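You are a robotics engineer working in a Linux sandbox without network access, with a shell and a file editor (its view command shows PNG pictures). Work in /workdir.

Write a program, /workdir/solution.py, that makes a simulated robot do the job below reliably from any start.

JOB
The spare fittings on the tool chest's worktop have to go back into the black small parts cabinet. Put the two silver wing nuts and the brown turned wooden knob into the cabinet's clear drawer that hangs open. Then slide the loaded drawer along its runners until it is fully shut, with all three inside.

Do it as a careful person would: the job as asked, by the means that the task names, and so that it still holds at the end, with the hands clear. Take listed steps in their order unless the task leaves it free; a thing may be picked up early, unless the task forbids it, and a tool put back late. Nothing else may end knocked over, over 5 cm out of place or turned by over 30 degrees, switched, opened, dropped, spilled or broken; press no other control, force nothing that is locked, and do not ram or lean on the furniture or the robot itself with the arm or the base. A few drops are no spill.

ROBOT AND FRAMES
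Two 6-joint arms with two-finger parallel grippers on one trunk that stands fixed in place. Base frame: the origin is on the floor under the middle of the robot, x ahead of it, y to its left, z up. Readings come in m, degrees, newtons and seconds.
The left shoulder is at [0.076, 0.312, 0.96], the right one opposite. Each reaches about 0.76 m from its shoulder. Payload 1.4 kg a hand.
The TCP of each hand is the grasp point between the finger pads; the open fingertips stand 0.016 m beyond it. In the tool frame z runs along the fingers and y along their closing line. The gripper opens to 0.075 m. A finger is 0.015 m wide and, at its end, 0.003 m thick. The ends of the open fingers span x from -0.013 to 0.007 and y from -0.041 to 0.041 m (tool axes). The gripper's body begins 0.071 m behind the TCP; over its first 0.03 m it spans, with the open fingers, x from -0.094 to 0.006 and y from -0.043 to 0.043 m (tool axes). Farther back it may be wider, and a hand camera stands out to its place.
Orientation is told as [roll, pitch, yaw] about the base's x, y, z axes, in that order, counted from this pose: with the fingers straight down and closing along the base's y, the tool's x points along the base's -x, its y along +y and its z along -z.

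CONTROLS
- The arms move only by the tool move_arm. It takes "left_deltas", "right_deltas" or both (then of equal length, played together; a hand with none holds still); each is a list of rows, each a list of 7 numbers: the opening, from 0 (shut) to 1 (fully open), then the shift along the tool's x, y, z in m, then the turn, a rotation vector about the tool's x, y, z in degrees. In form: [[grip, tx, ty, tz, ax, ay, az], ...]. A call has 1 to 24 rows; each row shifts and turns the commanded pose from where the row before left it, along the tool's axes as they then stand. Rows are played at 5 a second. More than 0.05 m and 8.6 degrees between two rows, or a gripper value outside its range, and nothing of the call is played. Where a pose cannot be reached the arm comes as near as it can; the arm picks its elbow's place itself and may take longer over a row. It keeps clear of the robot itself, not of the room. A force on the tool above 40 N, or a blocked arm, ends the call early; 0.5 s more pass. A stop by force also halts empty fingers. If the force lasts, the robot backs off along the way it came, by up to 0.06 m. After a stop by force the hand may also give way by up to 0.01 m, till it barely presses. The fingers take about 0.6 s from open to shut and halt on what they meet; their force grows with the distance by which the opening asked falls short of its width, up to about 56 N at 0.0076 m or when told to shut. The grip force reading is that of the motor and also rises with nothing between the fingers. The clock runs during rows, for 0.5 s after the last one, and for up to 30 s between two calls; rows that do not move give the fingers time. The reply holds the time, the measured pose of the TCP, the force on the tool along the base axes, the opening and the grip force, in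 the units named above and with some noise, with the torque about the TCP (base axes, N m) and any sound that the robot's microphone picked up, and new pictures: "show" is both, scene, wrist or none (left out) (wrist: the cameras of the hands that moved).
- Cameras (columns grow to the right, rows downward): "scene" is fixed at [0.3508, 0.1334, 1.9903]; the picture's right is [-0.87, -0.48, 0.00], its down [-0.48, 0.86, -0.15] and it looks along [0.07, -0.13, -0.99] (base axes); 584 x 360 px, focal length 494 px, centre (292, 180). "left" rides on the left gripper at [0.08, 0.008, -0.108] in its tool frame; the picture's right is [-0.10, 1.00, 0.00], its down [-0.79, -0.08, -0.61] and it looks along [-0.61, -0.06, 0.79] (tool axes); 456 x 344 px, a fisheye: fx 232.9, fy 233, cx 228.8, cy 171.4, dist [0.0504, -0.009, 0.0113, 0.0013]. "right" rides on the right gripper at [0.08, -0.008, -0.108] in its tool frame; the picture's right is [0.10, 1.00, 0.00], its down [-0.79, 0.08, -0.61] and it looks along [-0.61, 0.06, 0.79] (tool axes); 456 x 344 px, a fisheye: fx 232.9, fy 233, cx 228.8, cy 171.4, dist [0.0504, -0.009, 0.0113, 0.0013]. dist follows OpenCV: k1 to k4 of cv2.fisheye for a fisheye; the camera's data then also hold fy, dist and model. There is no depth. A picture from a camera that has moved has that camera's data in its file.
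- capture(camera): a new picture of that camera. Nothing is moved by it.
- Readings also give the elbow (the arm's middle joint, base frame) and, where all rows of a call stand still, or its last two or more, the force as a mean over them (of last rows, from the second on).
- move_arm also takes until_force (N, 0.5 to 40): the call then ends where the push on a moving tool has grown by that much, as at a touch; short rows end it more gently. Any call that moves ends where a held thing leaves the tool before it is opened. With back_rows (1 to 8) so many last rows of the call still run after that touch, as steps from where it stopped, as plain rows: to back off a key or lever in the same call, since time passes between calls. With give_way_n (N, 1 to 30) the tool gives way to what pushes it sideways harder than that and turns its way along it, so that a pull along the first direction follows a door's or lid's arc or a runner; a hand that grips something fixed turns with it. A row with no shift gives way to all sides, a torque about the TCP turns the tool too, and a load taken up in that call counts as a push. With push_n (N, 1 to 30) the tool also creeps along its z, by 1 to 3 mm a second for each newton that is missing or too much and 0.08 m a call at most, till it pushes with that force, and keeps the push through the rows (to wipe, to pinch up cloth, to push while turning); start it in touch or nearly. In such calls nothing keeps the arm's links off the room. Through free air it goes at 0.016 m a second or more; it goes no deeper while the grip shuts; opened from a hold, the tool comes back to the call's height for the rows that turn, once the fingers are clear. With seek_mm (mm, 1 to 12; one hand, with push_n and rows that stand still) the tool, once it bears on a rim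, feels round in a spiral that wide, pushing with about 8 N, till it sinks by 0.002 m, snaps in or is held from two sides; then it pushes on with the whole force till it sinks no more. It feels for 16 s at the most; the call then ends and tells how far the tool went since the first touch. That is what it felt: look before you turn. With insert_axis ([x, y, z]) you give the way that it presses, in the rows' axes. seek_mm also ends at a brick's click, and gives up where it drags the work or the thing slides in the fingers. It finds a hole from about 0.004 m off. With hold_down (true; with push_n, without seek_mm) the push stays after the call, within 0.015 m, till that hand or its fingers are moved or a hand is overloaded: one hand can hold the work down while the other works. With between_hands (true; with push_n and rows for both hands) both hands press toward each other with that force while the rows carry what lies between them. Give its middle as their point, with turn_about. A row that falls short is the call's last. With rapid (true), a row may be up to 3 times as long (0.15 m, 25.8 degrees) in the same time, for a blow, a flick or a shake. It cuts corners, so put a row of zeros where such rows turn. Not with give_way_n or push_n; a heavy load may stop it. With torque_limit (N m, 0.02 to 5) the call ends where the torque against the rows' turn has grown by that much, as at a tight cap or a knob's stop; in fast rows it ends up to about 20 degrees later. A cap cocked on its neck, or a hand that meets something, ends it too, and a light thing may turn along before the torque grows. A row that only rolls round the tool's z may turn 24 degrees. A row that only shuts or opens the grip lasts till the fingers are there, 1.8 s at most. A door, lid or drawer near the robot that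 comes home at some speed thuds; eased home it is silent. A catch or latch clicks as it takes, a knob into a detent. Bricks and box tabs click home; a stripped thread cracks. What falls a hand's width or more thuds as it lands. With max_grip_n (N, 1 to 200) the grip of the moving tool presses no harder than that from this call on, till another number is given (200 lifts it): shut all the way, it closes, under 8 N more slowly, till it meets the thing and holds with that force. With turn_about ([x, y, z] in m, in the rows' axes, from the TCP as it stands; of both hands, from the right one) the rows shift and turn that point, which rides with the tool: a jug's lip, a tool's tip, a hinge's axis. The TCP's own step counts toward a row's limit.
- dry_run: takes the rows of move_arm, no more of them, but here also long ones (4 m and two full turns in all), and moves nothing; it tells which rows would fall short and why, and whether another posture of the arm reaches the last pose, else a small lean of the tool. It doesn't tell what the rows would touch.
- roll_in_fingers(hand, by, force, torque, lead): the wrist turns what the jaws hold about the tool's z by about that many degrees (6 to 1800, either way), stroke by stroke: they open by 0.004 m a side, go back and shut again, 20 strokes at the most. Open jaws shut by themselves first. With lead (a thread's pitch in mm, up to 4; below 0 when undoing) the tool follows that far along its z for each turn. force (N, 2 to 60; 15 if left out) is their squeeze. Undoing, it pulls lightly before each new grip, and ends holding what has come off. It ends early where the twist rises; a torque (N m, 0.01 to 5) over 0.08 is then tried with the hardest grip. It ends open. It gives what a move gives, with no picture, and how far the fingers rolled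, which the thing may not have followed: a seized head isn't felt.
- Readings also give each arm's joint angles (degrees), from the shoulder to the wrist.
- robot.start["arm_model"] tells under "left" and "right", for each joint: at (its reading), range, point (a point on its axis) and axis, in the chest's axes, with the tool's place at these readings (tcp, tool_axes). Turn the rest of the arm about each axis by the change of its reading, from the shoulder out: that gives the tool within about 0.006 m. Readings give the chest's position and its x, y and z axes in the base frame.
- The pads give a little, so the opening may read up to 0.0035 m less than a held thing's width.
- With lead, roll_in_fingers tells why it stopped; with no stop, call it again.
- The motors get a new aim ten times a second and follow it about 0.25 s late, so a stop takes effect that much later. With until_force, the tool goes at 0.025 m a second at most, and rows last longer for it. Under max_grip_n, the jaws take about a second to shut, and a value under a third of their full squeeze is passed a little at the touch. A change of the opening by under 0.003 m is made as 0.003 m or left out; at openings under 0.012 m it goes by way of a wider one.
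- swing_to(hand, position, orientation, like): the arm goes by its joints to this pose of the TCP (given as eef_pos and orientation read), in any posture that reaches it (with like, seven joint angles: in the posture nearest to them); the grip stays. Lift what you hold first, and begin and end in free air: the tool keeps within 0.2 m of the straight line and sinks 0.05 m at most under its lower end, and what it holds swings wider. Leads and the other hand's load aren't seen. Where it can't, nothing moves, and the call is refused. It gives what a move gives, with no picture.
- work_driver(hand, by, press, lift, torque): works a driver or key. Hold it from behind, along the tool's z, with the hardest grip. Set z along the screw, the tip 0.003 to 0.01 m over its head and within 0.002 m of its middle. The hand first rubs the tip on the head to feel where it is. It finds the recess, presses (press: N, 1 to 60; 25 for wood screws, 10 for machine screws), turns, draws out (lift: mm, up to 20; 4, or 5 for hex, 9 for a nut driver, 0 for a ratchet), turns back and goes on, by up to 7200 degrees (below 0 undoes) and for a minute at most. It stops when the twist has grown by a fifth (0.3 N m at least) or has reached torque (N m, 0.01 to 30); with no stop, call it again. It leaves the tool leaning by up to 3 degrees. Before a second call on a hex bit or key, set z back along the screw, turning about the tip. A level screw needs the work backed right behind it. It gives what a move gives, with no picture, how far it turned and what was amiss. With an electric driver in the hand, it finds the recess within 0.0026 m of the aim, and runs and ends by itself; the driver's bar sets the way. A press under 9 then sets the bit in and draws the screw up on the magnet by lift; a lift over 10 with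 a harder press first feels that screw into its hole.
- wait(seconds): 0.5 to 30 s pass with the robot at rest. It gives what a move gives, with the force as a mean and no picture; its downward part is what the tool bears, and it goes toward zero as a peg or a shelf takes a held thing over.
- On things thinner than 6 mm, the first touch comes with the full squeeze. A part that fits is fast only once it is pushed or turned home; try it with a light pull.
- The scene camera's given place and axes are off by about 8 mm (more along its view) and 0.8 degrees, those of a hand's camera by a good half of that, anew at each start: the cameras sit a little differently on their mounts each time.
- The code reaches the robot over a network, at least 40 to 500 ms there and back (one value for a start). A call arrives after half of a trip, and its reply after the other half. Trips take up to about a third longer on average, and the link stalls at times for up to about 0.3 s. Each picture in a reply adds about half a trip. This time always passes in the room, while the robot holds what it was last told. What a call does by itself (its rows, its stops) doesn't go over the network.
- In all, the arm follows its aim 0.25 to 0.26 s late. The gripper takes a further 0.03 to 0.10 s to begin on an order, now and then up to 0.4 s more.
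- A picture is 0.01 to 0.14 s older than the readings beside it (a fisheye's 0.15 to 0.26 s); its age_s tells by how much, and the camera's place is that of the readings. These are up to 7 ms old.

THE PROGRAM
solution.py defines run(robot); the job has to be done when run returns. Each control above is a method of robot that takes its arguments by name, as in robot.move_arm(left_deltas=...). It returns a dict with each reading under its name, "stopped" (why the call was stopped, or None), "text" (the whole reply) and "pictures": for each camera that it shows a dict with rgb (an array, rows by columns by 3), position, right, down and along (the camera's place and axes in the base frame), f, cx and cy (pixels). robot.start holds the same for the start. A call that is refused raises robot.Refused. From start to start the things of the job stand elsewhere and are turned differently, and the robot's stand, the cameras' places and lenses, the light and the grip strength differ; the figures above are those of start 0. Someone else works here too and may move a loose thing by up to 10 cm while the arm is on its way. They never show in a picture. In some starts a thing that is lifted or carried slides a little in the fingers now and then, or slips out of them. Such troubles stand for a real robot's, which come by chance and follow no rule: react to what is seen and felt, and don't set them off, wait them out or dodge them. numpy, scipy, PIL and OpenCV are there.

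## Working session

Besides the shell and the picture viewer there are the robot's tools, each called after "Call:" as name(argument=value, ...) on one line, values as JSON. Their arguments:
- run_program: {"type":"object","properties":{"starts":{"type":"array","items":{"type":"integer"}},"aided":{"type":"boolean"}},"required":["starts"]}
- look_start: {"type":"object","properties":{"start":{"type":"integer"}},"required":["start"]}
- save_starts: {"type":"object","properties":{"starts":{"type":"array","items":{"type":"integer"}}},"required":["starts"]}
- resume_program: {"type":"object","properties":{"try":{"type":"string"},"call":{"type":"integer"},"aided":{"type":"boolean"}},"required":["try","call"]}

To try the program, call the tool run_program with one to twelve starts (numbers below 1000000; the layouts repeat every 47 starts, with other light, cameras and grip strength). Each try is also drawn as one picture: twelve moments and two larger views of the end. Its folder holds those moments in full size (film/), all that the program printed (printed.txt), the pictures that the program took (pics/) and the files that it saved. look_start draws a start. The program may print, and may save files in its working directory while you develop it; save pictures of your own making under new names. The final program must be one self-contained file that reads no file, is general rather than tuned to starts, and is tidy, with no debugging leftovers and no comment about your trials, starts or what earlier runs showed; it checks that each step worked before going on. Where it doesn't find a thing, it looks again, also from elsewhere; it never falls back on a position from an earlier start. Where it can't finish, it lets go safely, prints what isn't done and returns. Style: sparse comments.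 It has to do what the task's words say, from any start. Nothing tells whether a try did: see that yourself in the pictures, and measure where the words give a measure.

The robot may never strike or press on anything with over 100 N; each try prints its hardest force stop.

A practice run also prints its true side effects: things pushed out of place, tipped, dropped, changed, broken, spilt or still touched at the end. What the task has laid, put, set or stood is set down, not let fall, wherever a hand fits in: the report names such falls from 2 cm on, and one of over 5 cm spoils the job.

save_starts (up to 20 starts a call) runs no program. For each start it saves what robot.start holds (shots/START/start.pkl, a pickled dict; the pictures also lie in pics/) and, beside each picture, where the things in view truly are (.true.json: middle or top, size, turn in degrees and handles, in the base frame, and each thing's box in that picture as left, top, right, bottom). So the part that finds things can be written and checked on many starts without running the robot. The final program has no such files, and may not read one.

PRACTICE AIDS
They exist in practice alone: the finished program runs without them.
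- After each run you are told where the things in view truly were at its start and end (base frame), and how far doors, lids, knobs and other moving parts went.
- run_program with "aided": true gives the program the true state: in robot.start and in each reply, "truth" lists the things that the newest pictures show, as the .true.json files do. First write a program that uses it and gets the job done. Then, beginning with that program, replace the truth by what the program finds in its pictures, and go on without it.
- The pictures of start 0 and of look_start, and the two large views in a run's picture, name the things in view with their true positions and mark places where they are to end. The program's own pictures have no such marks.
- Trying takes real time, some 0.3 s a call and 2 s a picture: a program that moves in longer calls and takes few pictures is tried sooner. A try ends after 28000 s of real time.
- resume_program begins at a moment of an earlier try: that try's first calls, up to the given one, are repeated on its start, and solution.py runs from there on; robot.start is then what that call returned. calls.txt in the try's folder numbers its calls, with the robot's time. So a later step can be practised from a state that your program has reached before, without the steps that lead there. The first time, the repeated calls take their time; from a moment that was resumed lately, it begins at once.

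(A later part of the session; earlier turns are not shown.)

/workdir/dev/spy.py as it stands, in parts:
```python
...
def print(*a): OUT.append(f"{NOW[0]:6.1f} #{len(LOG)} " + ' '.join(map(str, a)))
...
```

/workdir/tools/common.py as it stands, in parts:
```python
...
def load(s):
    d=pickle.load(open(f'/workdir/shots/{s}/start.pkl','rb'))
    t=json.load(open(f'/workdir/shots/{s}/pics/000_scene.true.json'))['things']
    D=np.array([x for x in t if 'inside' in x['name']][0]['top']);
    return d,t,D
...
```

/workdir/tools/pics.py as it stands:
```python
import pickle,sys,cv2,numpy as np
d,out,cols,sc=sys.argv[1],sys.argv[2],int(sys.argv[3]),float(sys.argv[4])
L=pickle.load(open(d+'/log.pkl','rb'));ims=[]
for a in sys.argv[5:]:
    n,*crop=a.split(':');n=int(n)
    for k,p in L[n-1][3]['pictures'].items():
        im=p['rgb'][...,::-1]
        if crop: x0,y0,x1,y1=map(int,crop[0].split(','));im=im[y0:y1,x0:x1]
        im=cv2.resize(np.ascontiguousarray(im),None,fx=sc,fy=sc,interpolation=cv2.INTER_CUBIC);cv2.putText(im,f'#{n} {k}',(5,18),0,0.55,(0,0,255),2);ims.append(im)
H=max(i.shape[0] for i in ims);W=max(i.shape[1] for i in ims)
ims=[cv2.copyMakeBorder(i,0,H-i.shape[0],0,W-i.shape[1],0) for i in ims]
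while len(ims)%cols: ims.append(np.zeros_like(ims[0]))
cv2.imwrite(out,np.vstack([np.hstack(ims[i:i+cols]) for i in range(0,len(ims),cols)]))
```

View /workdir/v/a.png

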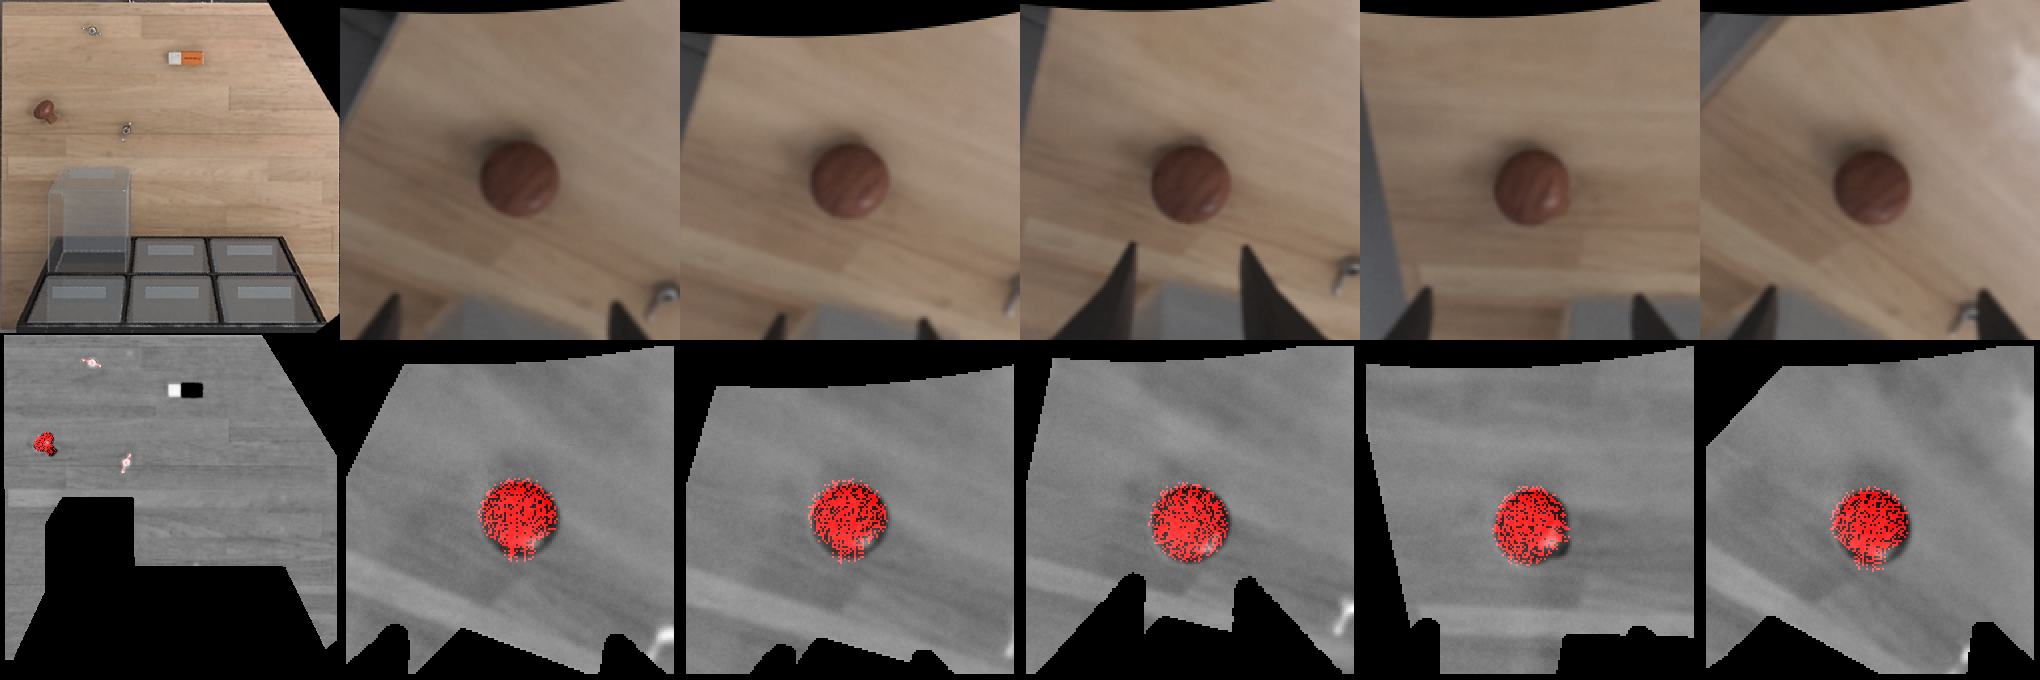

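```bash
cd /workdir && cut -c1-165 runs/017_start49/out.txt | awk '$1>225 && $1<490' | grep -v "look \(left\|right\)\|changed\|MISSING" | sed 's/other \[[0-9, ]*\] [0-9]* s1.00;*//' | grep -v "sees *$" | head -60; echo; cut -c1-165 runs/017_start56/out.txt | awk '$1>200 && $1<300' | grep -v "look \(left\|right\)\|changed\|MISSING" | sed 's/other \[[0-9, ]*\] [0-9]* s1.00;*//' | grep -v "sees *$" | head -20
```

```text
 226.4 #106   sees  nut(lying) [730, 89] 315 s0.87
 231.9 #108   sees nut [730, 92] 0 s0.79
 231.9 #108 plan nut [730, 92] 0 s0.79 (('left', 3), 'room', 26, 'cost', 7.2, 'back', 0.09, [-15.0, 22.0, 20.0, 41.0, -3.0, -27.0])
 235.6 #110   sees nut(lying) [736, 87] 315 s0.82
 235.6 #110 plan nut(lying) [734, 87] 315 s0.82 (('left', 0), 'room', 1, 'cost', 37.4, 'back', 0.09, [-14.0, 26.0, 35.0, 23.0, -27.0, 59.0])
 241.8 #112   sees nut(lying) [731, 80] 330 s0.84
 241.8 #112 plan nut(lying) [730, 82] 330 s0.84 (('left', 0), 'room', 13, 'cost', 30.5, 'back', 0.09, [-10.0, 18.0, 18.0, 31.0, -25.0, -39.0])
 249.0 #115   sees nut(lying) [736, 87] 315 s0.86
 249.0 #115 plan nut(lying) [734, 87] 315 s0.86 (('left', 0), 'room', 0, 'cost', 37.8, 'back', 0.09, [-14.0, 26.0, 35.0, 23.0, -27.0, 59.0])
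 256.2 #118   sees nut(lying) [732, 80] 330 s0.83
 256.2 #118 plan nut(lying) [731, 82] 330 s0.86 (('left', 0), 'room', 12, 'cost', 30.9, 'back', 0.09, [-10.0, 17.0, 17.0, 32.0, -25.0, -39.0])
 256.2 #118 Trying again: the hand doesn't get round the nut.
 265.1 #121   sees  nut(lying) [730, 89] 315 s0.86
 273.2 #125   sees nut(lying) [734, 88] 330 s0.77
 273.2 #125 plan nut(lying) [734, 88] 330 s0.77 (('left', 0), 'room', 18, 'cost', 32.0, 'back', 0.09, [-15.0, 21.0, 20.0, 34.0, -5.0, -24.0])
 278.3 #128   sees nut(lying) [737, 88] 315 s0.83
 283.4 #132   sees nut(lying) [741, 88] 330 s0.87
 288.9 #135 GRIP nut gap 0.0 miss [2, -1, 1] lead [1, -1, -6] F [-7.2  3.2  0.5]
 291.6 #136 Trying again: the fingers shut beside the nut.
 298.3 #139   sees  nut(lying) [725, 86] 315 s0.91
 304.7 #141   sees nut(lying) [728, 83] 315 s0.88
 304.7 #141 plan nut(lying) [728, 83] 315 s0.88 (('left', 0), 'room', 0, 'cost', 39.3, 'back', 0.09, [-13.0, 22.0, 24.0, 34.0, -30.0, 55.0])
 310.5 #143   sees nut(lying) [728, 80] 315 s0.76
 315.6 #147   sees nut(lying) [735, 63] 300 s0.73
 322.0 #151 GRIP nut gap 0.0 miss [2, -1, 2] lead [0, 0, -8] F [-4.5  1.1  0.6]
 324.7 #152 Trying again: the fingers shut beside the nut.
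 332.6 #155   sees  nut(lying) [733, 92] 315 s0.85
 342.5 #159   sees nut(lying) [737, 93] 330 s0.77
 392.4 #177   sees nut(lying) [738, 91] 330 s0.78
 398.6 #179   sees  nut(lying) [733, 92] 315 s0.84
 407.6 #183   sees nut(lying) [737, 92] 330 s0.77
 407.6 #183 plan nut(lying) [737, 92] 330 s0.77 (('left', 0), 'room', 18, 'cost', 42.7, 'back', 0.09, [-14.0, 19.0, 18.0, 34.0, -6.0, -23.0])
 414.0 #186   sees nut(lying) [739, 91] 315 s0.83
 420.3 #191   sees nut [695, 96] 156 s0.69
 423.5 #192 Trying again: the nut isn't where it was seen.
 430.2 #195   sees  nut(lying) [733, 92] 315 s0.85
 438.4 #199   sees nut(lying) [737, 90] 315 s0.83
 438.4 #199 plan nut(lying) [737, 90] 315 s0.83 (('left', 0), 'room', 0, 'cost', 44.0, 'back', 0.09, [-12.0, 17.0, 14.0, 39.0, -31.0, 56.0])
 445.9 #202   sees nut(lying) [736, 81] 315 s0.84
 445.9 #202 plan nut(lying) [735, 84] 315 s0.84 (('left', 1), 'room', 10, 'cost', 47.5, 'back', 0.09, [-17.0, 22.0, 20.0, 40.0, 9.0, -70.0])
 455.1 #205   sees nut(lying) [736, 94] 315 s0.83
 455.1 #205 plan nut(lying) [735, 94] 315 s0.84 (('left', 0), 'room', 4, 'cost', 38.2, 'back', 0.09, [-12.0, 19.0, 18.0, 37.0, -31.0, 56.0])
 464.4 #208   sees nut(lying) [737, 81] 315 s0.86
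 464.4 #208 plan nut(lying) [735, 86] 315 s0.86 (('left', 0), 'room', -1, 'cost', 46.1, 'back', 0.09, [-14.0, 26.0, 35.0, 23.0, -27.0, 59.0])
 466.8 #210   sees nut(lying) [736, 83] 330 s0.82
 471.8 #214   sees nut [731, 99] 126 s0.80
 480.6 #220 GRIP nut gap 0.0 miss [0, 0, 0] lead [-3, -2, -12] F [-6.2  1.3  0.7]
 483.4 #221 Trying again: the fingers shut beside the nut.

 200.8 #105   sees  nut(lying) [634, -32] 300 s0.90
 209.1 #109   sees nut(lying) [636, -36] 300 s0.88
 209.1 #109 plan nut(lying) [636, -36] 300 s0.88 None
 209.1 #109 Trying again: what is left can't be reached.
 218.8 #112   sees  nut [615, -27] 168 s0.67
 227.0 #115   sees  nut(lying) [637, -35] 300 s0.89
 230.5 #117   sees nut(lying) [637, -36] 300 s0.90
 242.2 #122   sees  nut [615, -25] 144 s0.65; nut [630, -48] 102 s0.63
 264.1 #131   sees  nut(lying) [634, -32] 300 s0.91
 278.0 #136   sees  nut [613, -27] 144 s0.66; nut [629, -50] 108 s0.64
 278.0 #136 plan nut [613, -27] 144 s0.66 (('right', 2), 'room', 19, 'cost', 5.9, 'back', 0.09, [34.0, 36.0, 41.0, 58.0, -9.0, -109.0])
 284.6 #138   sees nut(lying) [632, -33] 300 s0.89
 284.6 #138 plan nut(lying) [632, -33] 300 s0.89 None
 284.6 #138 Trying again: the hand doesn't get round the nut.
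 294.0 #141   sees  nut(lying) [634, -32] 300 s0.91
 299.5 #143   sees  nut(lying) [638, -36] 300 s0.89
 299.5 #143 plan nut(lying) [638, -36] 300 s0.89 None
 299.5 #143 Trying again: what is left can't be reached.
```

```bash
cd /workdir && python3 tools/pics.py runs/017_start49 v/b.png 4 1.0 128 132 143 147 && python3 - <<'EOF'
import pickle,numpy as np
L=pickle.load(open('/workdir/runs/017_start49/log.pkl','rb'))
for i in(121,128,132,139,143,147,155):
    print(i,[(t['centre'],t['yaw'],t['tilt']) for t in L[i-1][3].get('truth',[]) if t['name']=='wing nut' and t['centre'][2]<0.88])
EOF
grep "furniture\|#1\(28\|32\|43\|47\) .*look" runs/017_start49/out.txt
```

```text
121 [([0.716, 0.092, 0.876], 136.0, 90)]
128 [([0.716, 0.092, 0.876], 136.0, 90)]
132 [([0.716, 0.092, 0.876], 136.0, 90)]
139 [([0.711, 0.089, 0.875], 135.0, 114)]
143 [([0.711, 0.089, 0.875], 135.0, 114)]
147 [([0.711, 0.089, 0.875], 135.0, 114)]
155 [([0.719, 0.096, 0.876], 135.0, 90)]
  29.2 #10 furniture [779, 113, 870] 0.3190034632276376 -0.129 0.125 [np.float64(1.0), np.float64(1.0)]
 278.3 #128   look left 188 0.88 u1.3 [682, 102, 979] err [10, -6, -9] [ 3.6  0.9 -2.3]
 283.4 #132   look left 119 0.73 u1.8 [715, 98, 920] err [11, -4, -9] [ 3.6  1.1 -2.1]
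 310.5 #143   look left 148 0.82 u1.6 [692, 121, 979] err [13, -9, -6] [ 2.8 -0.5 -1.5]
 315.6 #147   look left 117 0.81 u2.3 [712, 105, 917] err [15, -6, -7] [ 2.8 -0.5 -1.4]
```

```bash
cd /workdir; ls; wc -l src/*.py; cat mk.sh; cat src/a_base.py src/b_camera.py
```

```text
dev
mk.sh
pics
runs
shots
solution.py
src
src_v1
src_v2
start0
tools
v
   38 src/a_base.py
  168 src/b_camera.py
  135 src/c_furniture.py
   31 src/c_part.py
  210 src/c_see.py
  101 src/d_arm.py
  191 src/e_hand.py
  175 src/f_plan.py
  342 src/g_job.py
 1391 total
cat src/[a-g]_*.py dev/spy.py > solution.py
"""Puts two wing nuts and a wooden knob into the open drawer of a parts cabinet and shuts it."""
import itertools

import cv2
import numpy as np
from scipy import ndimage
from scipy.spatial.transform import Rotation

X, Y, Z = np.eye(3)
FINGERS_DOWN = np.diag([-1.0, 1.0, -1.0])


class Trouble(Exception):
    """A step that didn't work."""


def turn(vector):
    """Rotation matrices of rotation vectors in degrees."""
    matrices = Rotation.from_rotvec(np.reshape(vector, (-1, 3)), degrees=True).as_matrix()
    return matrices.reshape(*np.shape(vector), 3)


def turn_of(matrix):
    return Rotation.from_matrix(matrix).as_rotvec(degrees=True)


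def unit(v):
    return v / np.maximum(np.linalg.norm(v, axis=-1, keepdims=True), 1e-12)


def norm(v):
    return np.linalg.norm(v, axis=-1)


def dot(a, b):
    return np.sum(a * b, axis=-1)


class View:
    """A picture with the place and axes (right, down, along) of its camera."""

    def __init__(self, picture):
        self.rgb = picture["rgb"]
        self.place = np.array(picture["position"], float)
        axes = np.column_stack([picture[k] for k in ("right", "down", "along")])
        self.axes = Rotation.from_matrix(axes).as_matrix()
        self.focal = np.array([picture["f"], picture.get("fy", picture["f"])])
        self.centre = np.array([picture["cx"], picture["cy"]]) - 0.5
        self.dist = picture["dist"] if picture.get("model") == "fisheye" else None
        self.hidden = np.zeros(self.rgb.shape[:2], bool)
        logs = np.log(self.rgb.astype(np.float32) + 12)
        self.light = logs.mean(axis=2)
        self.warmth = cv2.GaussianBlur(logs[..., 0] - logs[..., 2], (0, 0), 0.8)

    def _bent(self, angle):
        return angle * np.polyval([*self.dist[::-1], 1.0], angle**2)

    def pixels(self, points):
        local = (points - self.place) @ self.axes
        if self.dist is None:
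            return self.centre + self.focal * local[..., :2] / np.maximum(local[..., 2:], 1e-3)
        angle = np.arctan2(norm(local[..., :2]), local[..., 2])
        return self.centre + self.focal * unit(local[..., :2]) * self._bent(angle)[..., None]

    def rays(self, pixels):
        flat = (pixels - self.centre) / self.focal
        if self.dist is None:
            angle = np.arctan(norm(flat))
        else:
            table = np.linspace(0, 1.5, 300)
            angle = np.interp(norm(flat), self._bent(table), table)
        local = np.concatenate([unit(flat) * np.sin(angle)[..., None], np.cos(angle)[..., None]], -1)
        return local @ self.axes.T

    def on_level(self, pixels, height):
        rays = self.rays(np.asarray(pixels, float))
        return self.place + rays * ((height - self.place[2]) / np.minimum(rays[..., 2:], -1e-3))

    def shows(self, pixels, border=2):
        size = np.array(self.hidden.shape[::-1]) - 1
        u, v = np.moveaxis(np.clip(np.rint(pixels), 0, size).astype(int), -1, 0)
        return np.all((pixels >= border) & (pixels <= size - border), axis=-1) & ~self.hidden[v, u]

    def moved(self, change, pivot):
        """The view with its camera shifted by change[:3] and turned by change[3:] about pivot."""
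        view = object.__new__(View)
        rotation = turn(change[3:])
        view.__dict__.update(self.__dict__, axes=rotation @ self.axes,
                             place=pivot + rotation @ (self.place - pivot) + change[:3])
        return view


def sample(image, pixels):
    flat = np.reshape(pixels, (-1, 2))
    values = ndimage.map_coordinates(image, flat.T[::-1], order=1, mode="nearest")
    return values.reshape(np.shape(pixels)[:-1])


class Edges:
    """Points on straight edges, each with the side that is lighter or, if warm, more wood-coloured."""

    def __init__(self, lines, spacing):
        rows = []
        for start, end, side, warm in lines:
            start, end = np.array(start, float), np.array(end, float)
            count = max(1, round(norm(end - start) / spacing))
            for share in (np.arange(count) + 0.5) / count:
                rows.append([*(start + share * (end - start)), *unit(end - start), *side, warm])
        rows = np.array(rows)
        self.points, self.along, self.side = rows[:, :3], rows[:, 3:6], rows[:, 6:9]
        self.warm = rows[:, 9] > 0

    def placed(self, origin, axes, keep=slice(None)):
        edges = object.__new__(Edges)
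        edges.points = origin + self.points[keep] @ axes.T
        edges.along, edges.side = self.along[keep] @ axes.T, self.side[keep] @ axes.T
        edges.warm = self.warm[keep]
        return edges

    def project(self, view):
        pixels = view.pixels(self.points)
        along = unit(view.pixels(self.points + 1e-3 * self.along) - pixels)
        normal = np.stack([-along[:, 1], along[:, 0]], -1)
        side = view.pixels(self.points + 1e-3 * self.side) - pixels
        return pixels, normal * np.sign(dot(normal, side))[:, None]

    def steps(self, view, offsets):
        """How strongly (0 to 1) the picture steps the right way at offsets across each edge."""
        pixels, normal = self.project(view)
        spots = pixels[:, None] + offsets[:, None] * normal[:, None]
        rise = np.empty(spots.shape[:2])
        for rows, image, gain in ((~self.warm, view.light, 1.0), (self.warm, view.warmth, 2.5)):
            half = 0.9 * normal[rows, None]
            rise[rows] = gain * (sample(image, spots[rows] + half) - sample(image, spots[rows] - half))
        rise = np.maximum(rise, 0) * view.shows(spots)
        return rise / (rise + 0.25)


def best_guess(table, offsets, slopes, start, width):
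    """The step from start that lays most edge points on the peaks of the table."""
    rng = np.random.default_rng(0)
    rows, step = np.arange(len(table))[:, None], offsets[1] - offsets[0]
    guesses = np.vstack([np.zeros(6), width * rng.normal(size=(5000, 6))])
    for slack in (3.0, 2.0, 1.3, 0.8, 0.5):
        wide = ndimage.maximum_filter1d(table, 2 * int(slack / step) + 1, axis=1)
        wide = ndimage.gaussian_filter1d(wide, slack / step / 2, axis=1)
        columns = np.clip(np.rint((slopes @ guesses.T - offsets[0]) / step), 0, len(offsets) - 1)
        scores = wide[rows, columns.astype(int)].sum(axis=0) - 0.5 * norm(start + guesses) ** 2
        best = guesses[np.argsort(-scores)[:15]]
        near = np.linalg.inv(slopes.T @ slopes / len(table) / (0.45 * slack) ** 2 + 2 * np.eye(6) / width)
        jitter = rng.normal(size=(15, 100, 6)) @ np.linalg.cholesky(near).T
        guesses = np.vstack([best, (best[:, None] + jitter).reshape(-1, 6)])
    return best[0]


class Fit:
    """The shift and turn of a camera about a pivot that lays known edges on its picture.

    It is sought as guess + spread @ error, where the error is of the order of one.
    """

    def __init__(self, view, edges, pivot, spread, guess=0.0):
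        self.edges = edges
        self.view_for = lambda error: view.moved(guess + spread @ error, pivot)
        errors = [self.refine(self.search(self.search(np.zeros(6), width), 1.0)) for width in (1.0, 2.0, 3.0)]
        self.error = max(errors, key=lambda error: self.support(error).sum() - 0.4 * error @ error)
        self.change, self.view = guess + spread @ self.error, self.view_for(self.error)
        support = self.support(self.error)
        self.agreeing = np.sum(support > 0.3)
        self.share = self.agreeing / max(1, self.view.shows(self.view.pixels(edges.points)).sum())
        slopes = self.slopes(self.error) * support[:, None]
        self.doubt = np.linalg.inv(slopes.T @ slopes + np.eye(6))

    def table(self, error, offsets):
        return self.edges.steps(self.view_for(error), offsets)

    def support(self, error):
        return self.table(error, np.linspace(-0.8, 0.8, 9)).max(axis=1)

    def slopes(self, error):
        pixels, normal = self.edges.project(self.view_for(error))
        return np.column_stack([dot(self.view_for(error + step).pixels(self.edges.points) - pixels, normal)
                                for step in 1e-3 * np.eye(6)]) / 1e-3

    def search(self, error, width):
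        offsets = np.arange(-45, 45.1, 0.5)
        table = self.table(error, offsets)
        shown = table.any(axis=1)
        if shown.sum() < 10:
            return error
        return error + best_guess(table[shown], offsets, self.slopes(error)[shown], error, width)

    def refine(self, error):
        for reach in (3.0, 2.0, 2.0):
            offsets = np.arange(-reach, reach + 0.01, 0.2)
            table, slopes, step = self.table(error, offsets), self.slopes(error), np.zeros(6)
            peak = offsets[table.argmax(axis=1)]
            strength = table.max(axis=1) * (np.abs(peak) < reach - 0.1)
            for _ in range(6):
                weight = strength**2 / (1 + ((peak - slopes @ step) / (0.3 * reach)) ** 2) ** 2
                step = np.linalg.solve(slopes.T @ (weight[:, None] * slopes) + np.eye(6),
                                       slopes.T @ (weight * peak) - error)
            error = error + step
        return error
```

```bash
cd /workdir; cat src/c_furniture.py src/c_part.py
```

```text
# The furniture's frame has its origin on the worktop under the middle of the cabinet's
# front, with x into the cabinet. Lengths are in m.
TOP, SLAB = 0.87, 0.035
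NEAR, FAR, RIGHT, LEFT = -0.42, 0.166, -0.3, 0.3
CABINET_DEPTH, CABINET_HALF, CABINET_HEIGHT = 0.158, 0.1995, 0.3
COLUMNS, ROWS = (-0.129, 0.0, 0.129), (0.008, 0.154)
DRAWER_HALF, DRAWER_HEIGHT, DRAWER_TRAVEL, WALL = 0.0606, 0.136, 0.125, 0.003
LIP_OUT, LIP_HALF, LIP_HEIGHT = 0.014, 0.038, 0.073


def box_distance(points, low, high):
    """Signed distance of points from a box."""
    over = np.maximum(np.subtract(low, points), points - np.asarray(high))
    return norm(np.maximum(over, 0)) + np.minimum(over.max(axis=-1), 0)


def box_corners(low, high):
    return np.array(list(itertools.product(*zip(low, high))), float)


class Furniture:
    """The worktop with the cabinet, whose bottom drawer in one column stands out."""

    def __init__(self, x, y, yaw):
        self.origin, self.yaw, self.axes = np.array([x, y, TOP]), yaw, turn(yaw * Z)
        self.column, self.out = None, DRAWER_TRAVEL

    def local(self, points):
        return (points - self.origin) @ self.axes

    def world(self, points):
        return self.origin + np.asarray(points) @ self.axes.T

    def drawer(self):
        return (np.array([-self.out, self.column - DRAWER_HALF, ROWS[0]]),
                np.array([0, self.column + DRAWER_HALF, ROWS[0] + DRAWER_HEIGHT]))

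    def lip(self, column, row):
        x = -self.out if (column, row) == (self.column, ROWS[0]) else 0
        return ((x - LIP_OUT, column - LIP_HALF, row + LIP_HEIGHT - 0.003),
                (x, column + LIP_HALF, row + LIP_HEIGHT + 0.003))

    def solids(self):
        cabinet = (0, -CABINET_HALF, 0), (CABINET_DEPTH, CABINET_HALF, CABINET_HEIGHT)
        return [cabinet] if self.column is None else [cabinet, self.lip(self.column, ROWS[0]), self.drawer()]

    def boxes(self, hollow=False):
        """All that stands on the worktop, as boxes; the drawer solid or as its walls."""
        boxes = self.solids()[:1] + [self.lip(y, z) for y in COLUMNS for z in ROWS]
        low, high = self.drawer()
        if not hollow:
            return boxes + [(low, high)]
        return boxes + [(low, (low[0] + WALL, *high[1:])), (low, (0, low[1] + WALL, high[2])),
                        ((low[0], high[1] - WALL, low[2]), high)]

    def in_sight(self, eye, points):
        """Which points are over the worktop with nothing between them and the eye, all in its own frame."""
        x, y, _ = np.moveaxis(points, -1, 0)
        free, rays = (x > NEAR) & (x < FAR) & (y > RIGHT) & (y < LEFT), (points - eye + 1e-9).astype(np.float32)
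        for box in self.solids():
            low, high = ((corner - eye).astype(np.float32) / rays for corner in box)
            enter, leave = np.minimum(low, high).max(axis=-1), np.maximum(low, high).min(axis=-1)
            free = free & (np.maximum(enter, 0) > np.minimum(leave, 1))
        return free

    def edges(self, view, spacing=0.012):
        """The edges of the worktop and the cabinet that a camera can see."""
        eye = self.local(view.place)
        half, high, deep = CABINET_HALF, CABINET_HEIGHT, CABINET_DEPTH
        front, side = -SLAB * (eye[0] < NEAR), -SLAB * (eye[1] < RIGHT)
        lines = [((NEAR, RIGHT, front), (NEAR, LEFT, front), X, 1),
                 ((NEAR, RIGHT, side), (0.1, RIGHT, side), Y, 1),
                 ((0, -half, 0), (0, half, 0), -X, 0)]
        for y, z in itertools.product(COLUMNS, ROWS):
            if (y, z) != (self.column, ROWS[0]):
                a, b, top = y - DRAWER_HALF, y + DRAWER_HALF, z + DRAWER_HEIGHT
                lines += [((0, a, z), (0, b, z), Z, 0), ((0, a, top), (0, b, top), -Z, 0),
                          ((0, a, z), (0, a, top), Y, 0), ((0, b, z), (0, b, top), -Y, 0)]
        x = deep * (eye[2] > high)
        lines.append(((x, -half, high), (x, half, high), X + Z, 0))
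        for sign in (-1, 1):
            if sign * eye[1] < half:
                lines.append(((0, sign * half, 0), (0, sign * half, high), sign * Y, 0))
                if eye[2] > high:
                    lines.append(((0, sign * half, high), (deep, sign * half, high), sign * Y, 0))
        return Edges(lines, spacing).placed(self.origin, self.axes)


def find_furniture(view):
    """The place of the worktop and its cabinet in a picture from above, or None."""
    angles = np.radians(np.arange(0, 360, 22.5))
    maps = []
    for image, gain in ((view.light, 1.0), (view.warmth, 2.5)):
        down, right = np.gradient(image * 1.8 * gain)
        for angle in angles:
            rise = np.maximum(right * np.cos(angle) + down * np.sin(angle), 0)
            rise = np.maximum(rise - np.abs(down * np.cos(angle) - right * np.sin(angle)), 0)
            maps.append(cv2.blur(cv2.dilate(rise / (rise + 0.25), np.ones((5, 5))), (3, 3)))
    maps = np.pad(maps, ((0, 0), (1, 1), (1, 1)))
    shifts = np.stack(np.meshgrid(np.arange(0.5, 1.0, 0.0125), np.arange(-0.4, 0.4, 0.0125), [0.0]), -1).reshape(-1, 3)
    guesses = []
    for yaw in np.arange(-24, 25, 3.0):
        edges = Furniture(0.75, 0, yaw).edges(view, spacing=0.03)
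        normal = edges.project(view)[1]
        layer = np.rint(np.arctan2(normal[:, 1], normal[:, 0]) / angles[1]).astype(int) % 16 + 16 * edges.warm
        pixels = np.rint(view.pixels(edges.points - 0.75 * X + shifts[:, None])).astype(int) + 1
        u, v = np.moveaxis(np.clip(pixels, 0, np.array(maps.shape[:0:-1]) - 1), -1, 0)
        scores = maps[layer, v, u].sum(axis=1)
        guesses += [(scores[i], *shifts[i, :2], yaw) for i in np.argsort(-scores)[:3]]
    fits = []
    for _, x, y, yaw in sorted(guesses, reverse=True)[:6]:
        edges = Furniture(x, y, yaw).edges(view)
        fit = Fit(view, edges, view.place, np.diag([0.02, 0.02, 0.008, 0.5, 0.5, 2]))
        fits.append((fit.agreeing / len(edges.points), x, y, yaw, *fit.change))
    share, x, y, yaw, *change = max(fits)
    if share < 0.25:
        return None
    origin = view.place + turn(-change[5] * Z) @ (np.array([x, y, TOP]) - view.place - change[:3])
    return Furniture(*origin[:2], yaw - change[5])


def drawers_out(view, furniture):
    """How far each bottom drawer stands out, by where the bare wood ends in front of it."""
    x, y = np.mgrid[-0.16:0.015:0.001, -0.056:0.057:0.004]
    outs = {}
    for column in COLUMNS:
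        points = furniture.world(np.stack([x, column + y, np.full(x.shape, ROWS[0])], -1))
        warmth = sample(view.warmth, view.pixels(points))
        fall = -np.median(ndimage.gaussian_filter1d(warmth, 2.5, axis=0, order=1), axis=1)
        first = np.argmax(fall > 0.45 * fall.max())
        outs[column] = -x[first + fall[first:first + 10].argmax(), 0]
    outs = {column: out - min(outs.values()) for column, out in outs.items()}
    return {column: out if out < DRAWER_TRAVEL - 0.007 else DRAWER_TRAVEL for column, out in outs.items()}


class Part:
    """A loose thing: its kind, its place on the worktop, and the heading of its long axis."""

    def __init__(self, kind, place, heading=0.0, upright=True, score=1.0, half=None):
        self.kind, self.place, self.heading = kind, np.array([place[0], place[1], TOP]), heading
        self.upright, self.score = upright, score
        self.half = half or {"nut": (0.018, 0.006 if upright else 0.01), "knob": (0.018 if upright else 0.026, 0.018)}[kind]
        self.height = 0.04 if kind == "knob" else 0.019

    def distance(self, points):
        local = (points - self.place) @ turn(self.heading * Z)
        return box_distance(local, (-self.half[0], -self.half[1], 0), (*self.half, self.height))

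    def grips(self):
        """Ways to hold it: point, headings of the hand, opening, lowest fingertip, cost."""
        around = np.arange(0, 360, 12.0)
        square = self.heading + np.array([-12, 0, 12, 168, 180, 192])
        skew = self.heading + np.array([-24, -12, 0, 12, 24, 156, 168, 180, 192, 204])
        if self.kind == "knob" and self.upright:
            return [(0.033 * Z, around, 0.04, 0.0275, 0.0), (0.033 * Z, around, 0.028, 0.0275, 1.5),
                    (0.012 * Z, around, 0.062, 0.003, 1.2)]
        if self.kind == "knob":
            return [(0.017 * Z, skew, 0.064, 0.004, 0.0), (0.014 * Z, square + 90, 0.068, 0.003, 6.0)]
        if not self.upright:
            return [(0.004 * Z, skew, 0.04, 0.001, 0.0), (0.004 * Z, square + 90, 0.058, 0.001, 4.0)]
        wing = 0.013 * turn(self.heading * Z)[:, 0]
        return [(0.005 * Z, skew, 0.034, 0.0015, 0.0), (0.005 * Z, skew, 0.024, 0.0015, 1.5),
                (0.014 * Z + wing, skew, 0.015, 0.005, 3.5), (0.014 * Z - wing, skew, 0.015, 0.005, 3.5),
                (0.014 * Z, square + 90, 0.056, 0.003, 4.5)]
```

```bash
cd /workdir; cat src/c_see.py
```

```text
CELL, LEVEL = 0.001, 0.008


def disc(radius, z, step=0.0008):
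    x, y = np.mgrid[-radius:radius:step, -radius:radius:step].reshape(2, -1) + step / 2
    return np.column_stack([x, y, np.full(len(x), z)])[np.hypot(x, y) < radius]


def nut_shapes():
    """The points of a standing and a lying wing nut, its wings along x, and which of them face up."""
    boss = np.vstack([disc(0.006 - z / 8, z) for z in np.linspace(0, 0.008, 9)])
    wing = np.vstack([disc(0.004, y)[:, [0, 2, 1]] + (0.005 + s, 0, 0.005 + s)
                      for s in np.linspace(0, 0.01, 6) for y in (-0.001, 0, 0.001)])
    nut = np.vstack([boss, wing, wing * (-1, 1, 1)])
    out, up = norm(nut[:, :2]), nut[:, 2]
    top = (out > 0.0022) & (up > 0.0075) & ((out < 0.005) | (up - out > 0.0045) | (up + out > 0.034))
    lying = nut @ turn(100 * X).T + (0, 0.006, 0.005)
    return {True: (nut, top), False: (lying, lying[:, 2] > 0.002)}


def knob_shapes():
    """The same for the knob, standing on its head and lying with its stem along x."""
    head = [disc(0.02 * np.cos(a), 0.0125 * np.sin(a)) for a in np.linspace(-1.3, 1.3, 9)]
    knob = np.vstack(head + [disc(0.0075, z) for z in np.linspace(0.012, 0.0265, 6)])
    top = np.ones(len(knob), bool)
    return {True: (knob + 0.0125 * Z, top), False: (knob @ turn(116.5 * Y).T + 0.0187 * Z, top)}


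SHAPES = {"nut": nut_shapes(), "knob": knob_shapes()}


def round_kernel(size):
    return cv2.getStructuringElement(cv2.MORPH_ELLIPSE, (size, size))


def blur(image, width):
    return cv2.GaussianBlur(image, (0, 0), width)


def correlate(image, template):
    return cv2.matchTemplate(image, template, cv2.TM_CCORR)


def patch(image, cell, half):
    return cv2.getRectSubPix(np.pad(image.astype(np.float32), 1), (2 * half + 1,) * 2,
                             (float(cell[1]) + 1, float(cell[0]) + 1))


def blobs(mask):
    """The regions of a mask that are too thick for a wing nut."""
    mask = cv2.morphologyEx(mask.astype(np.uint8), cv2.MORPH_CLOSE, round_kernel(5))
    count, labels = cv2.connectedComponents(cv2.morphologyEx(mask, cv2.MORPH_OPEN, round_kernel(15)))
    return [labels == label for label in range(1, count)]


def slope(rays):
    return norm(rays[..., :2]) / np.maximum(-rays[..., 2], 1e-3)


class Flat:
    """A picture of the worktop, laid on a plane, as differences from the bare wood around.

    The plane is the worktop's own or, for a close look at a place, one that faces the camera.
    """

    def __init__(self, view, furniture, near=None):
        self.eye, self.furniture = furniture.local(view.place), furniture
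        self.corner, self.sides = np.array([NEAR, RIGHT, LEVEL]), np.array([X, Y])
        size, self.flattest = np.array([FAR - NEAR, LEFT - RIGHT]), 1.7
        if near is not None:
            near = furniture.local(near) * (1, 1, 0) + LEVEL * Z
            across = unit(np.cross(Z, near - self.eye))
            self.sides = np.array([unit(np.cross(near - self.eye, across)), across])
            size, self.flattest = np.full(2, 0.17), 15
            self.corner = near - size / 2 @ self.sides
        rays = self.rays(np.moveaxis(np.indices(2 * (size / CELL / 2).astype(int)), 0, -1))
        pixels = view.pixels(furniture.world(self.eye + rays)).astype(np.float32)
        self.grain = norm(rays) / view.focal[0] / CELL
        feet = self.eye + rays * self.eye[2] / np.maximum(-rays[..., 2:], 1e-3)
        bare = view.shows(pixels) & (slope(rays) < 1.35 * self.flattest) & furniture.in_sight(self.eye, feet)
        inside = cv2.distanceTransform(np.pad(bare, 1).astype(np.uint8), cv2.DIST_L2, 5)[1:-1, 1:-1]
        self.seen = inside > 2 + 1.3 * self.grain
        self.logs = np.log(cv2.remap(view.rgb, pixels, None, cv2.INTER_LINEAR).astype(np.float32) + 12)
        red, green, blue = np.moveaxis(self.logs - self.wood(), -1, 0) * self.seen
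        self.dark, self.cool, self.red = -(red + green + blue) / 3, blue - red, red - green

    def wood(self):
        seen, logs = self.seen[::2, ::2], self.logs[::2, ::2]
        wood = usual = np.median(logs[seen], axis=0) if seen.any() else np.zeros(3)
        lighter = seen & (logs.mean(axis=-1) > usual.mean())
        for limit, trusted in ((0.5, lighter), (0.25, False)):
            plain = seen & (np.abs(logs - wood).max(axis=-1) < limit)
            weight = blur(plain.astype(np.float32), 12)[..., None]
            around = (blur(logs * plain[..., None], 12) + 0.01 * usual) / (weight + 0.01)
            levels = np.clip((np.where((plain | trusted)[..., None], logs, around) - 3.4) * 115, 0, 255)
            wood = cv2.medianBlur(levels.astype(np.uint8), 41).astype(np.float32) / 115 + 3.4
        return cv2.resize(cv2.blur(wood, (5, 5)), self.seen.shape[::-1])

    def rays(self, cells):
        return self.corner + CELL * np.asarray(cells) @ self.sides - self.eye

    def foot(self, cell):
        """Where on the worktop a thing stands that shows at a cell, in the furniture's frame."""
        ray = self.rays(cell)
        return self.eye + ray * (self.eye[2] - LEVEL) / max(-ray[2], 1e-3) - LEVEL * Z

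    def cells(self, points):
        normal, rays = np.cross(*self.sides), points - self.eye
        spots = self.eye + rays * (dot(self.corner - self.eye, normal) / dot(rays, normal))[..., None]
        return (spots - self.corner) @ self.sides.T / CELL

    def cells_of(self, part):
        points = SHAPES[part.kind][part.upright][0] @ turn(part.heading * Z).T
        return self.cells(self.furniture.local(part.place + points))

    def shows(self, part):
        """Whether nearly all of a part's place is in sight."""
        return ndimage.map_coordinates(self.seen.astype(float), self.cells_of(part).T, order=0).mean() > 0.8

    def stamps(self, kind, upright, heading, cell, half):
        """How a part that stands at a cell covers the cells around it with its top and with its sides."""
        points, top = SHAPES[kind][upright]
        spots = self.cells(self.foot(cell) + points @ turn(heading * Z).T) - cell
        rows, columns = np.clip(np.rint(spots) + half, 0, 2 * half).astype(int).T
        cover = np.zeros((2 * half + 1, 2 * half + 1, 2), np.float32)
        cover[rows[top], columns[top], 0] = cover[rows, columns, 1] = 1
        cover = cv2.morphologyEx(cover, cv2.MORPH_CLOSE, np.ones((3, 3)))
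        grain = ndimage.map_coordinates(self.grain, np.reshape(cell, (2, 1)), order=0, mode="nearest")
        top, whole = cv2.split(blur(cover, 0.6 + 0.5 * grain.item()))
        return top, whole - top

    def fit(self, kind, cues, cell, half, reach):
        """The part near a cell that best explains the cues, its share in sight, and each cue's strength.

        A cue is an image, with how much a part's top and its sides show in it.
        """
        poses = [(True, heading) for heading in range(0, 180 if kind == "nut" else 1, 6)]
        poses += [(False, heading) for heading in range(0, 360, 15)]
        for _ in range(3):
            stamps = [self.stamps(kind, *pose, cell, half) for pose in poses]
            window = cv2.dilate((np.sum(stamps, axis=1).max(axis=0) > 0.3).astype(np.float32), round_kernel(9))
            seen, *images = (patch(image, cell, half + reach) for image in (self.seen, *(cue[0] for cue in cues)))
            energy = np.maximum(correlate(sum(image**2 for image in images), window), 1e-3)
            fits = []
            for (upright, heading), (top, sides) in zip(poses, stamps):
                area, models = np.sum(top + sides), [a * top + b * sides for _, a, b in cues]
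                shown = correlate(seen, top + sides) / area
                explained = [correlate(image, model) ** 2 / np.sum(model**2) for image, model in zip(images, models)]
                score = np.sqrt(sum(explained) / np.sqrt(energy * energy.max()) / np.maximum(shown, 0.7))
                i = np.unravel_index(score.argmax(), score.shape)
                fits.append((score[i] - 0.03 * (not upright), upright, heading, i, shown[i],
                             [np.sqrt(cue[i] / area) for cue in explained]))
            score, upright, heading, i, shown, strengths = max(fits)
            cell = np.add(cell, i) - reach
            if norm(np.subtract(i, reach)) < 5:
                break
        part = Part(kind, self.furniture.world(self.foot(cell)), heading + self.furniture.yaw, upright, score)
        part.seen, part.c0, part.c1 = shown, strengths[0], strengths[-1]  # DEBUG
        return part, shown, strengths

    def nuts(self, free, others):
        """Wing nuts show by a grey top and darker sides; a gleam on the wood is wider and has no dark."""
        gleam = cv2.medianBlur(np.clip(250 * self.cool, 0, 255).astype(np.uint8), 31).astype(np.float32) / 250
        grey, shade = np.maximum(self.cool - gleam - 0.03, 0) * free, 0.2 * np.maximum(self.dark - 0.1, 0) * free
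        spots = blur(grey + shade, 3.5) - blur(grey + shade, 10)
        peaks = (spots == cv2.dilate(spots, round_kernel(31))) & (spots > 0.025) & self.seen
        detail = self.dark - blur(self.dark, 4)
        for cell in sorted(np.argwhere(peaks), key=lambda cell: -spots[tuple(cell)])[:6]:
            nut, shown, strengths = self.fit("nut", [(grey, 1, 0.1), (shade, 0.35, 1)], cell, 45, 10)
            least = 0.75 if any(thing.distance(nut.place) < 0.028 for thing in others) else 0.6
            nut.rough = patch(detail, self.cells(self.furniture.local(nut.place) + LEVEL * Z), 8).std()  # DEBUG
            if (nut.score > least and shown > 0.72 and norm(strengths) > 0.04 and min(strengths) > 0.002
                    and patch(detail, self.cells(self.furniture.local(nut.place) + LEVEL * Z), 8).std() > 0.06):
                yield nut

    def things(self):
        """The knob, bulky things of other colours, and the wing nuts in what is left."""
        dark, cool, red = (blur(layer, 1) for layer in (self.dark, self.cool, self.red))
        brown = (np.clip(dark / 0.25 - 0.5, 0, 1) * np.clip(red / 0.06 - 0.3, 0, 1)
                 * np.clip((2.6 * dark + cool) / 0.2 + 0.5, 0, 1))
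        found, taken = [], np.zeros(dark.shape, np.uint8)
        for blob in blobs((brown > 0.4) & (dark + cool + red > 0.17)):
            knob, _, (strength,) = self.fit("knob", [(brown, 1, 1)], np.rint(np.argwhere(blob).mean(axis=0)), 70, 25)
            if knob.score > 0.75 and strength > 0.4:
                found.append(knob)
                cv2.fillConvexPoly(taken, cv2.convexHull(np.rint(self.cells_of(knob)[:, ::-1]).astype(np.int32)), 1)
            if red[blob].mean() > 0.12:
                taken[blob] = 1
        for blob in blobs(((dark > 0.35) | (np.abs(cool) > 0.13)) & (cv2.dilate(taken, round_kernel(9)) == 0)):
            if blob.sum() > (400 if cool[blob].mean() < -0.2 else 900):
                middle, size, heading = cv2.minAreaRect(np.argwhere(blob).astype(np.float32))
                found.append(Part("other", self.furniture.world(self.foot(middle)), heading + self.furniture.yaw,
                                  half=tuple(np.multiply(size, CELL / 2))))
                taken[blob] = 1
        for nut in self.nuts(cv2.dilate(taken, round_kernel(9)) == 0, found[:]):
            if all(thing.distance(nut.place) > 0.008 for thing in found):
                found.append(nut)
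        return [thing for thing in found if slope(self.furniture.local(thing.place) - self.eye) < self.flattest]


def drawer_changed(before, after, furniture):
    """Whether two pictures from above differ by a thing on the drawer's floor."""
    low, high = furniture.drawer()
    x, y = np.mgrid[low[0] + 0.005:0.02:CELL, low[1] + 0.005:high[1] - 0.005:CELL]
    pixels = after.pixels(furniture.world(np.stack([x, y, np.full(x.shape, 0.018)], -1)))
    change = blur(sample(after.light - before.light, pixels), 1.5)
    change = blur(np.abs(change - np.median(change)), 5)
    return bool(change.max() > np.median(change) + 0.1)
```

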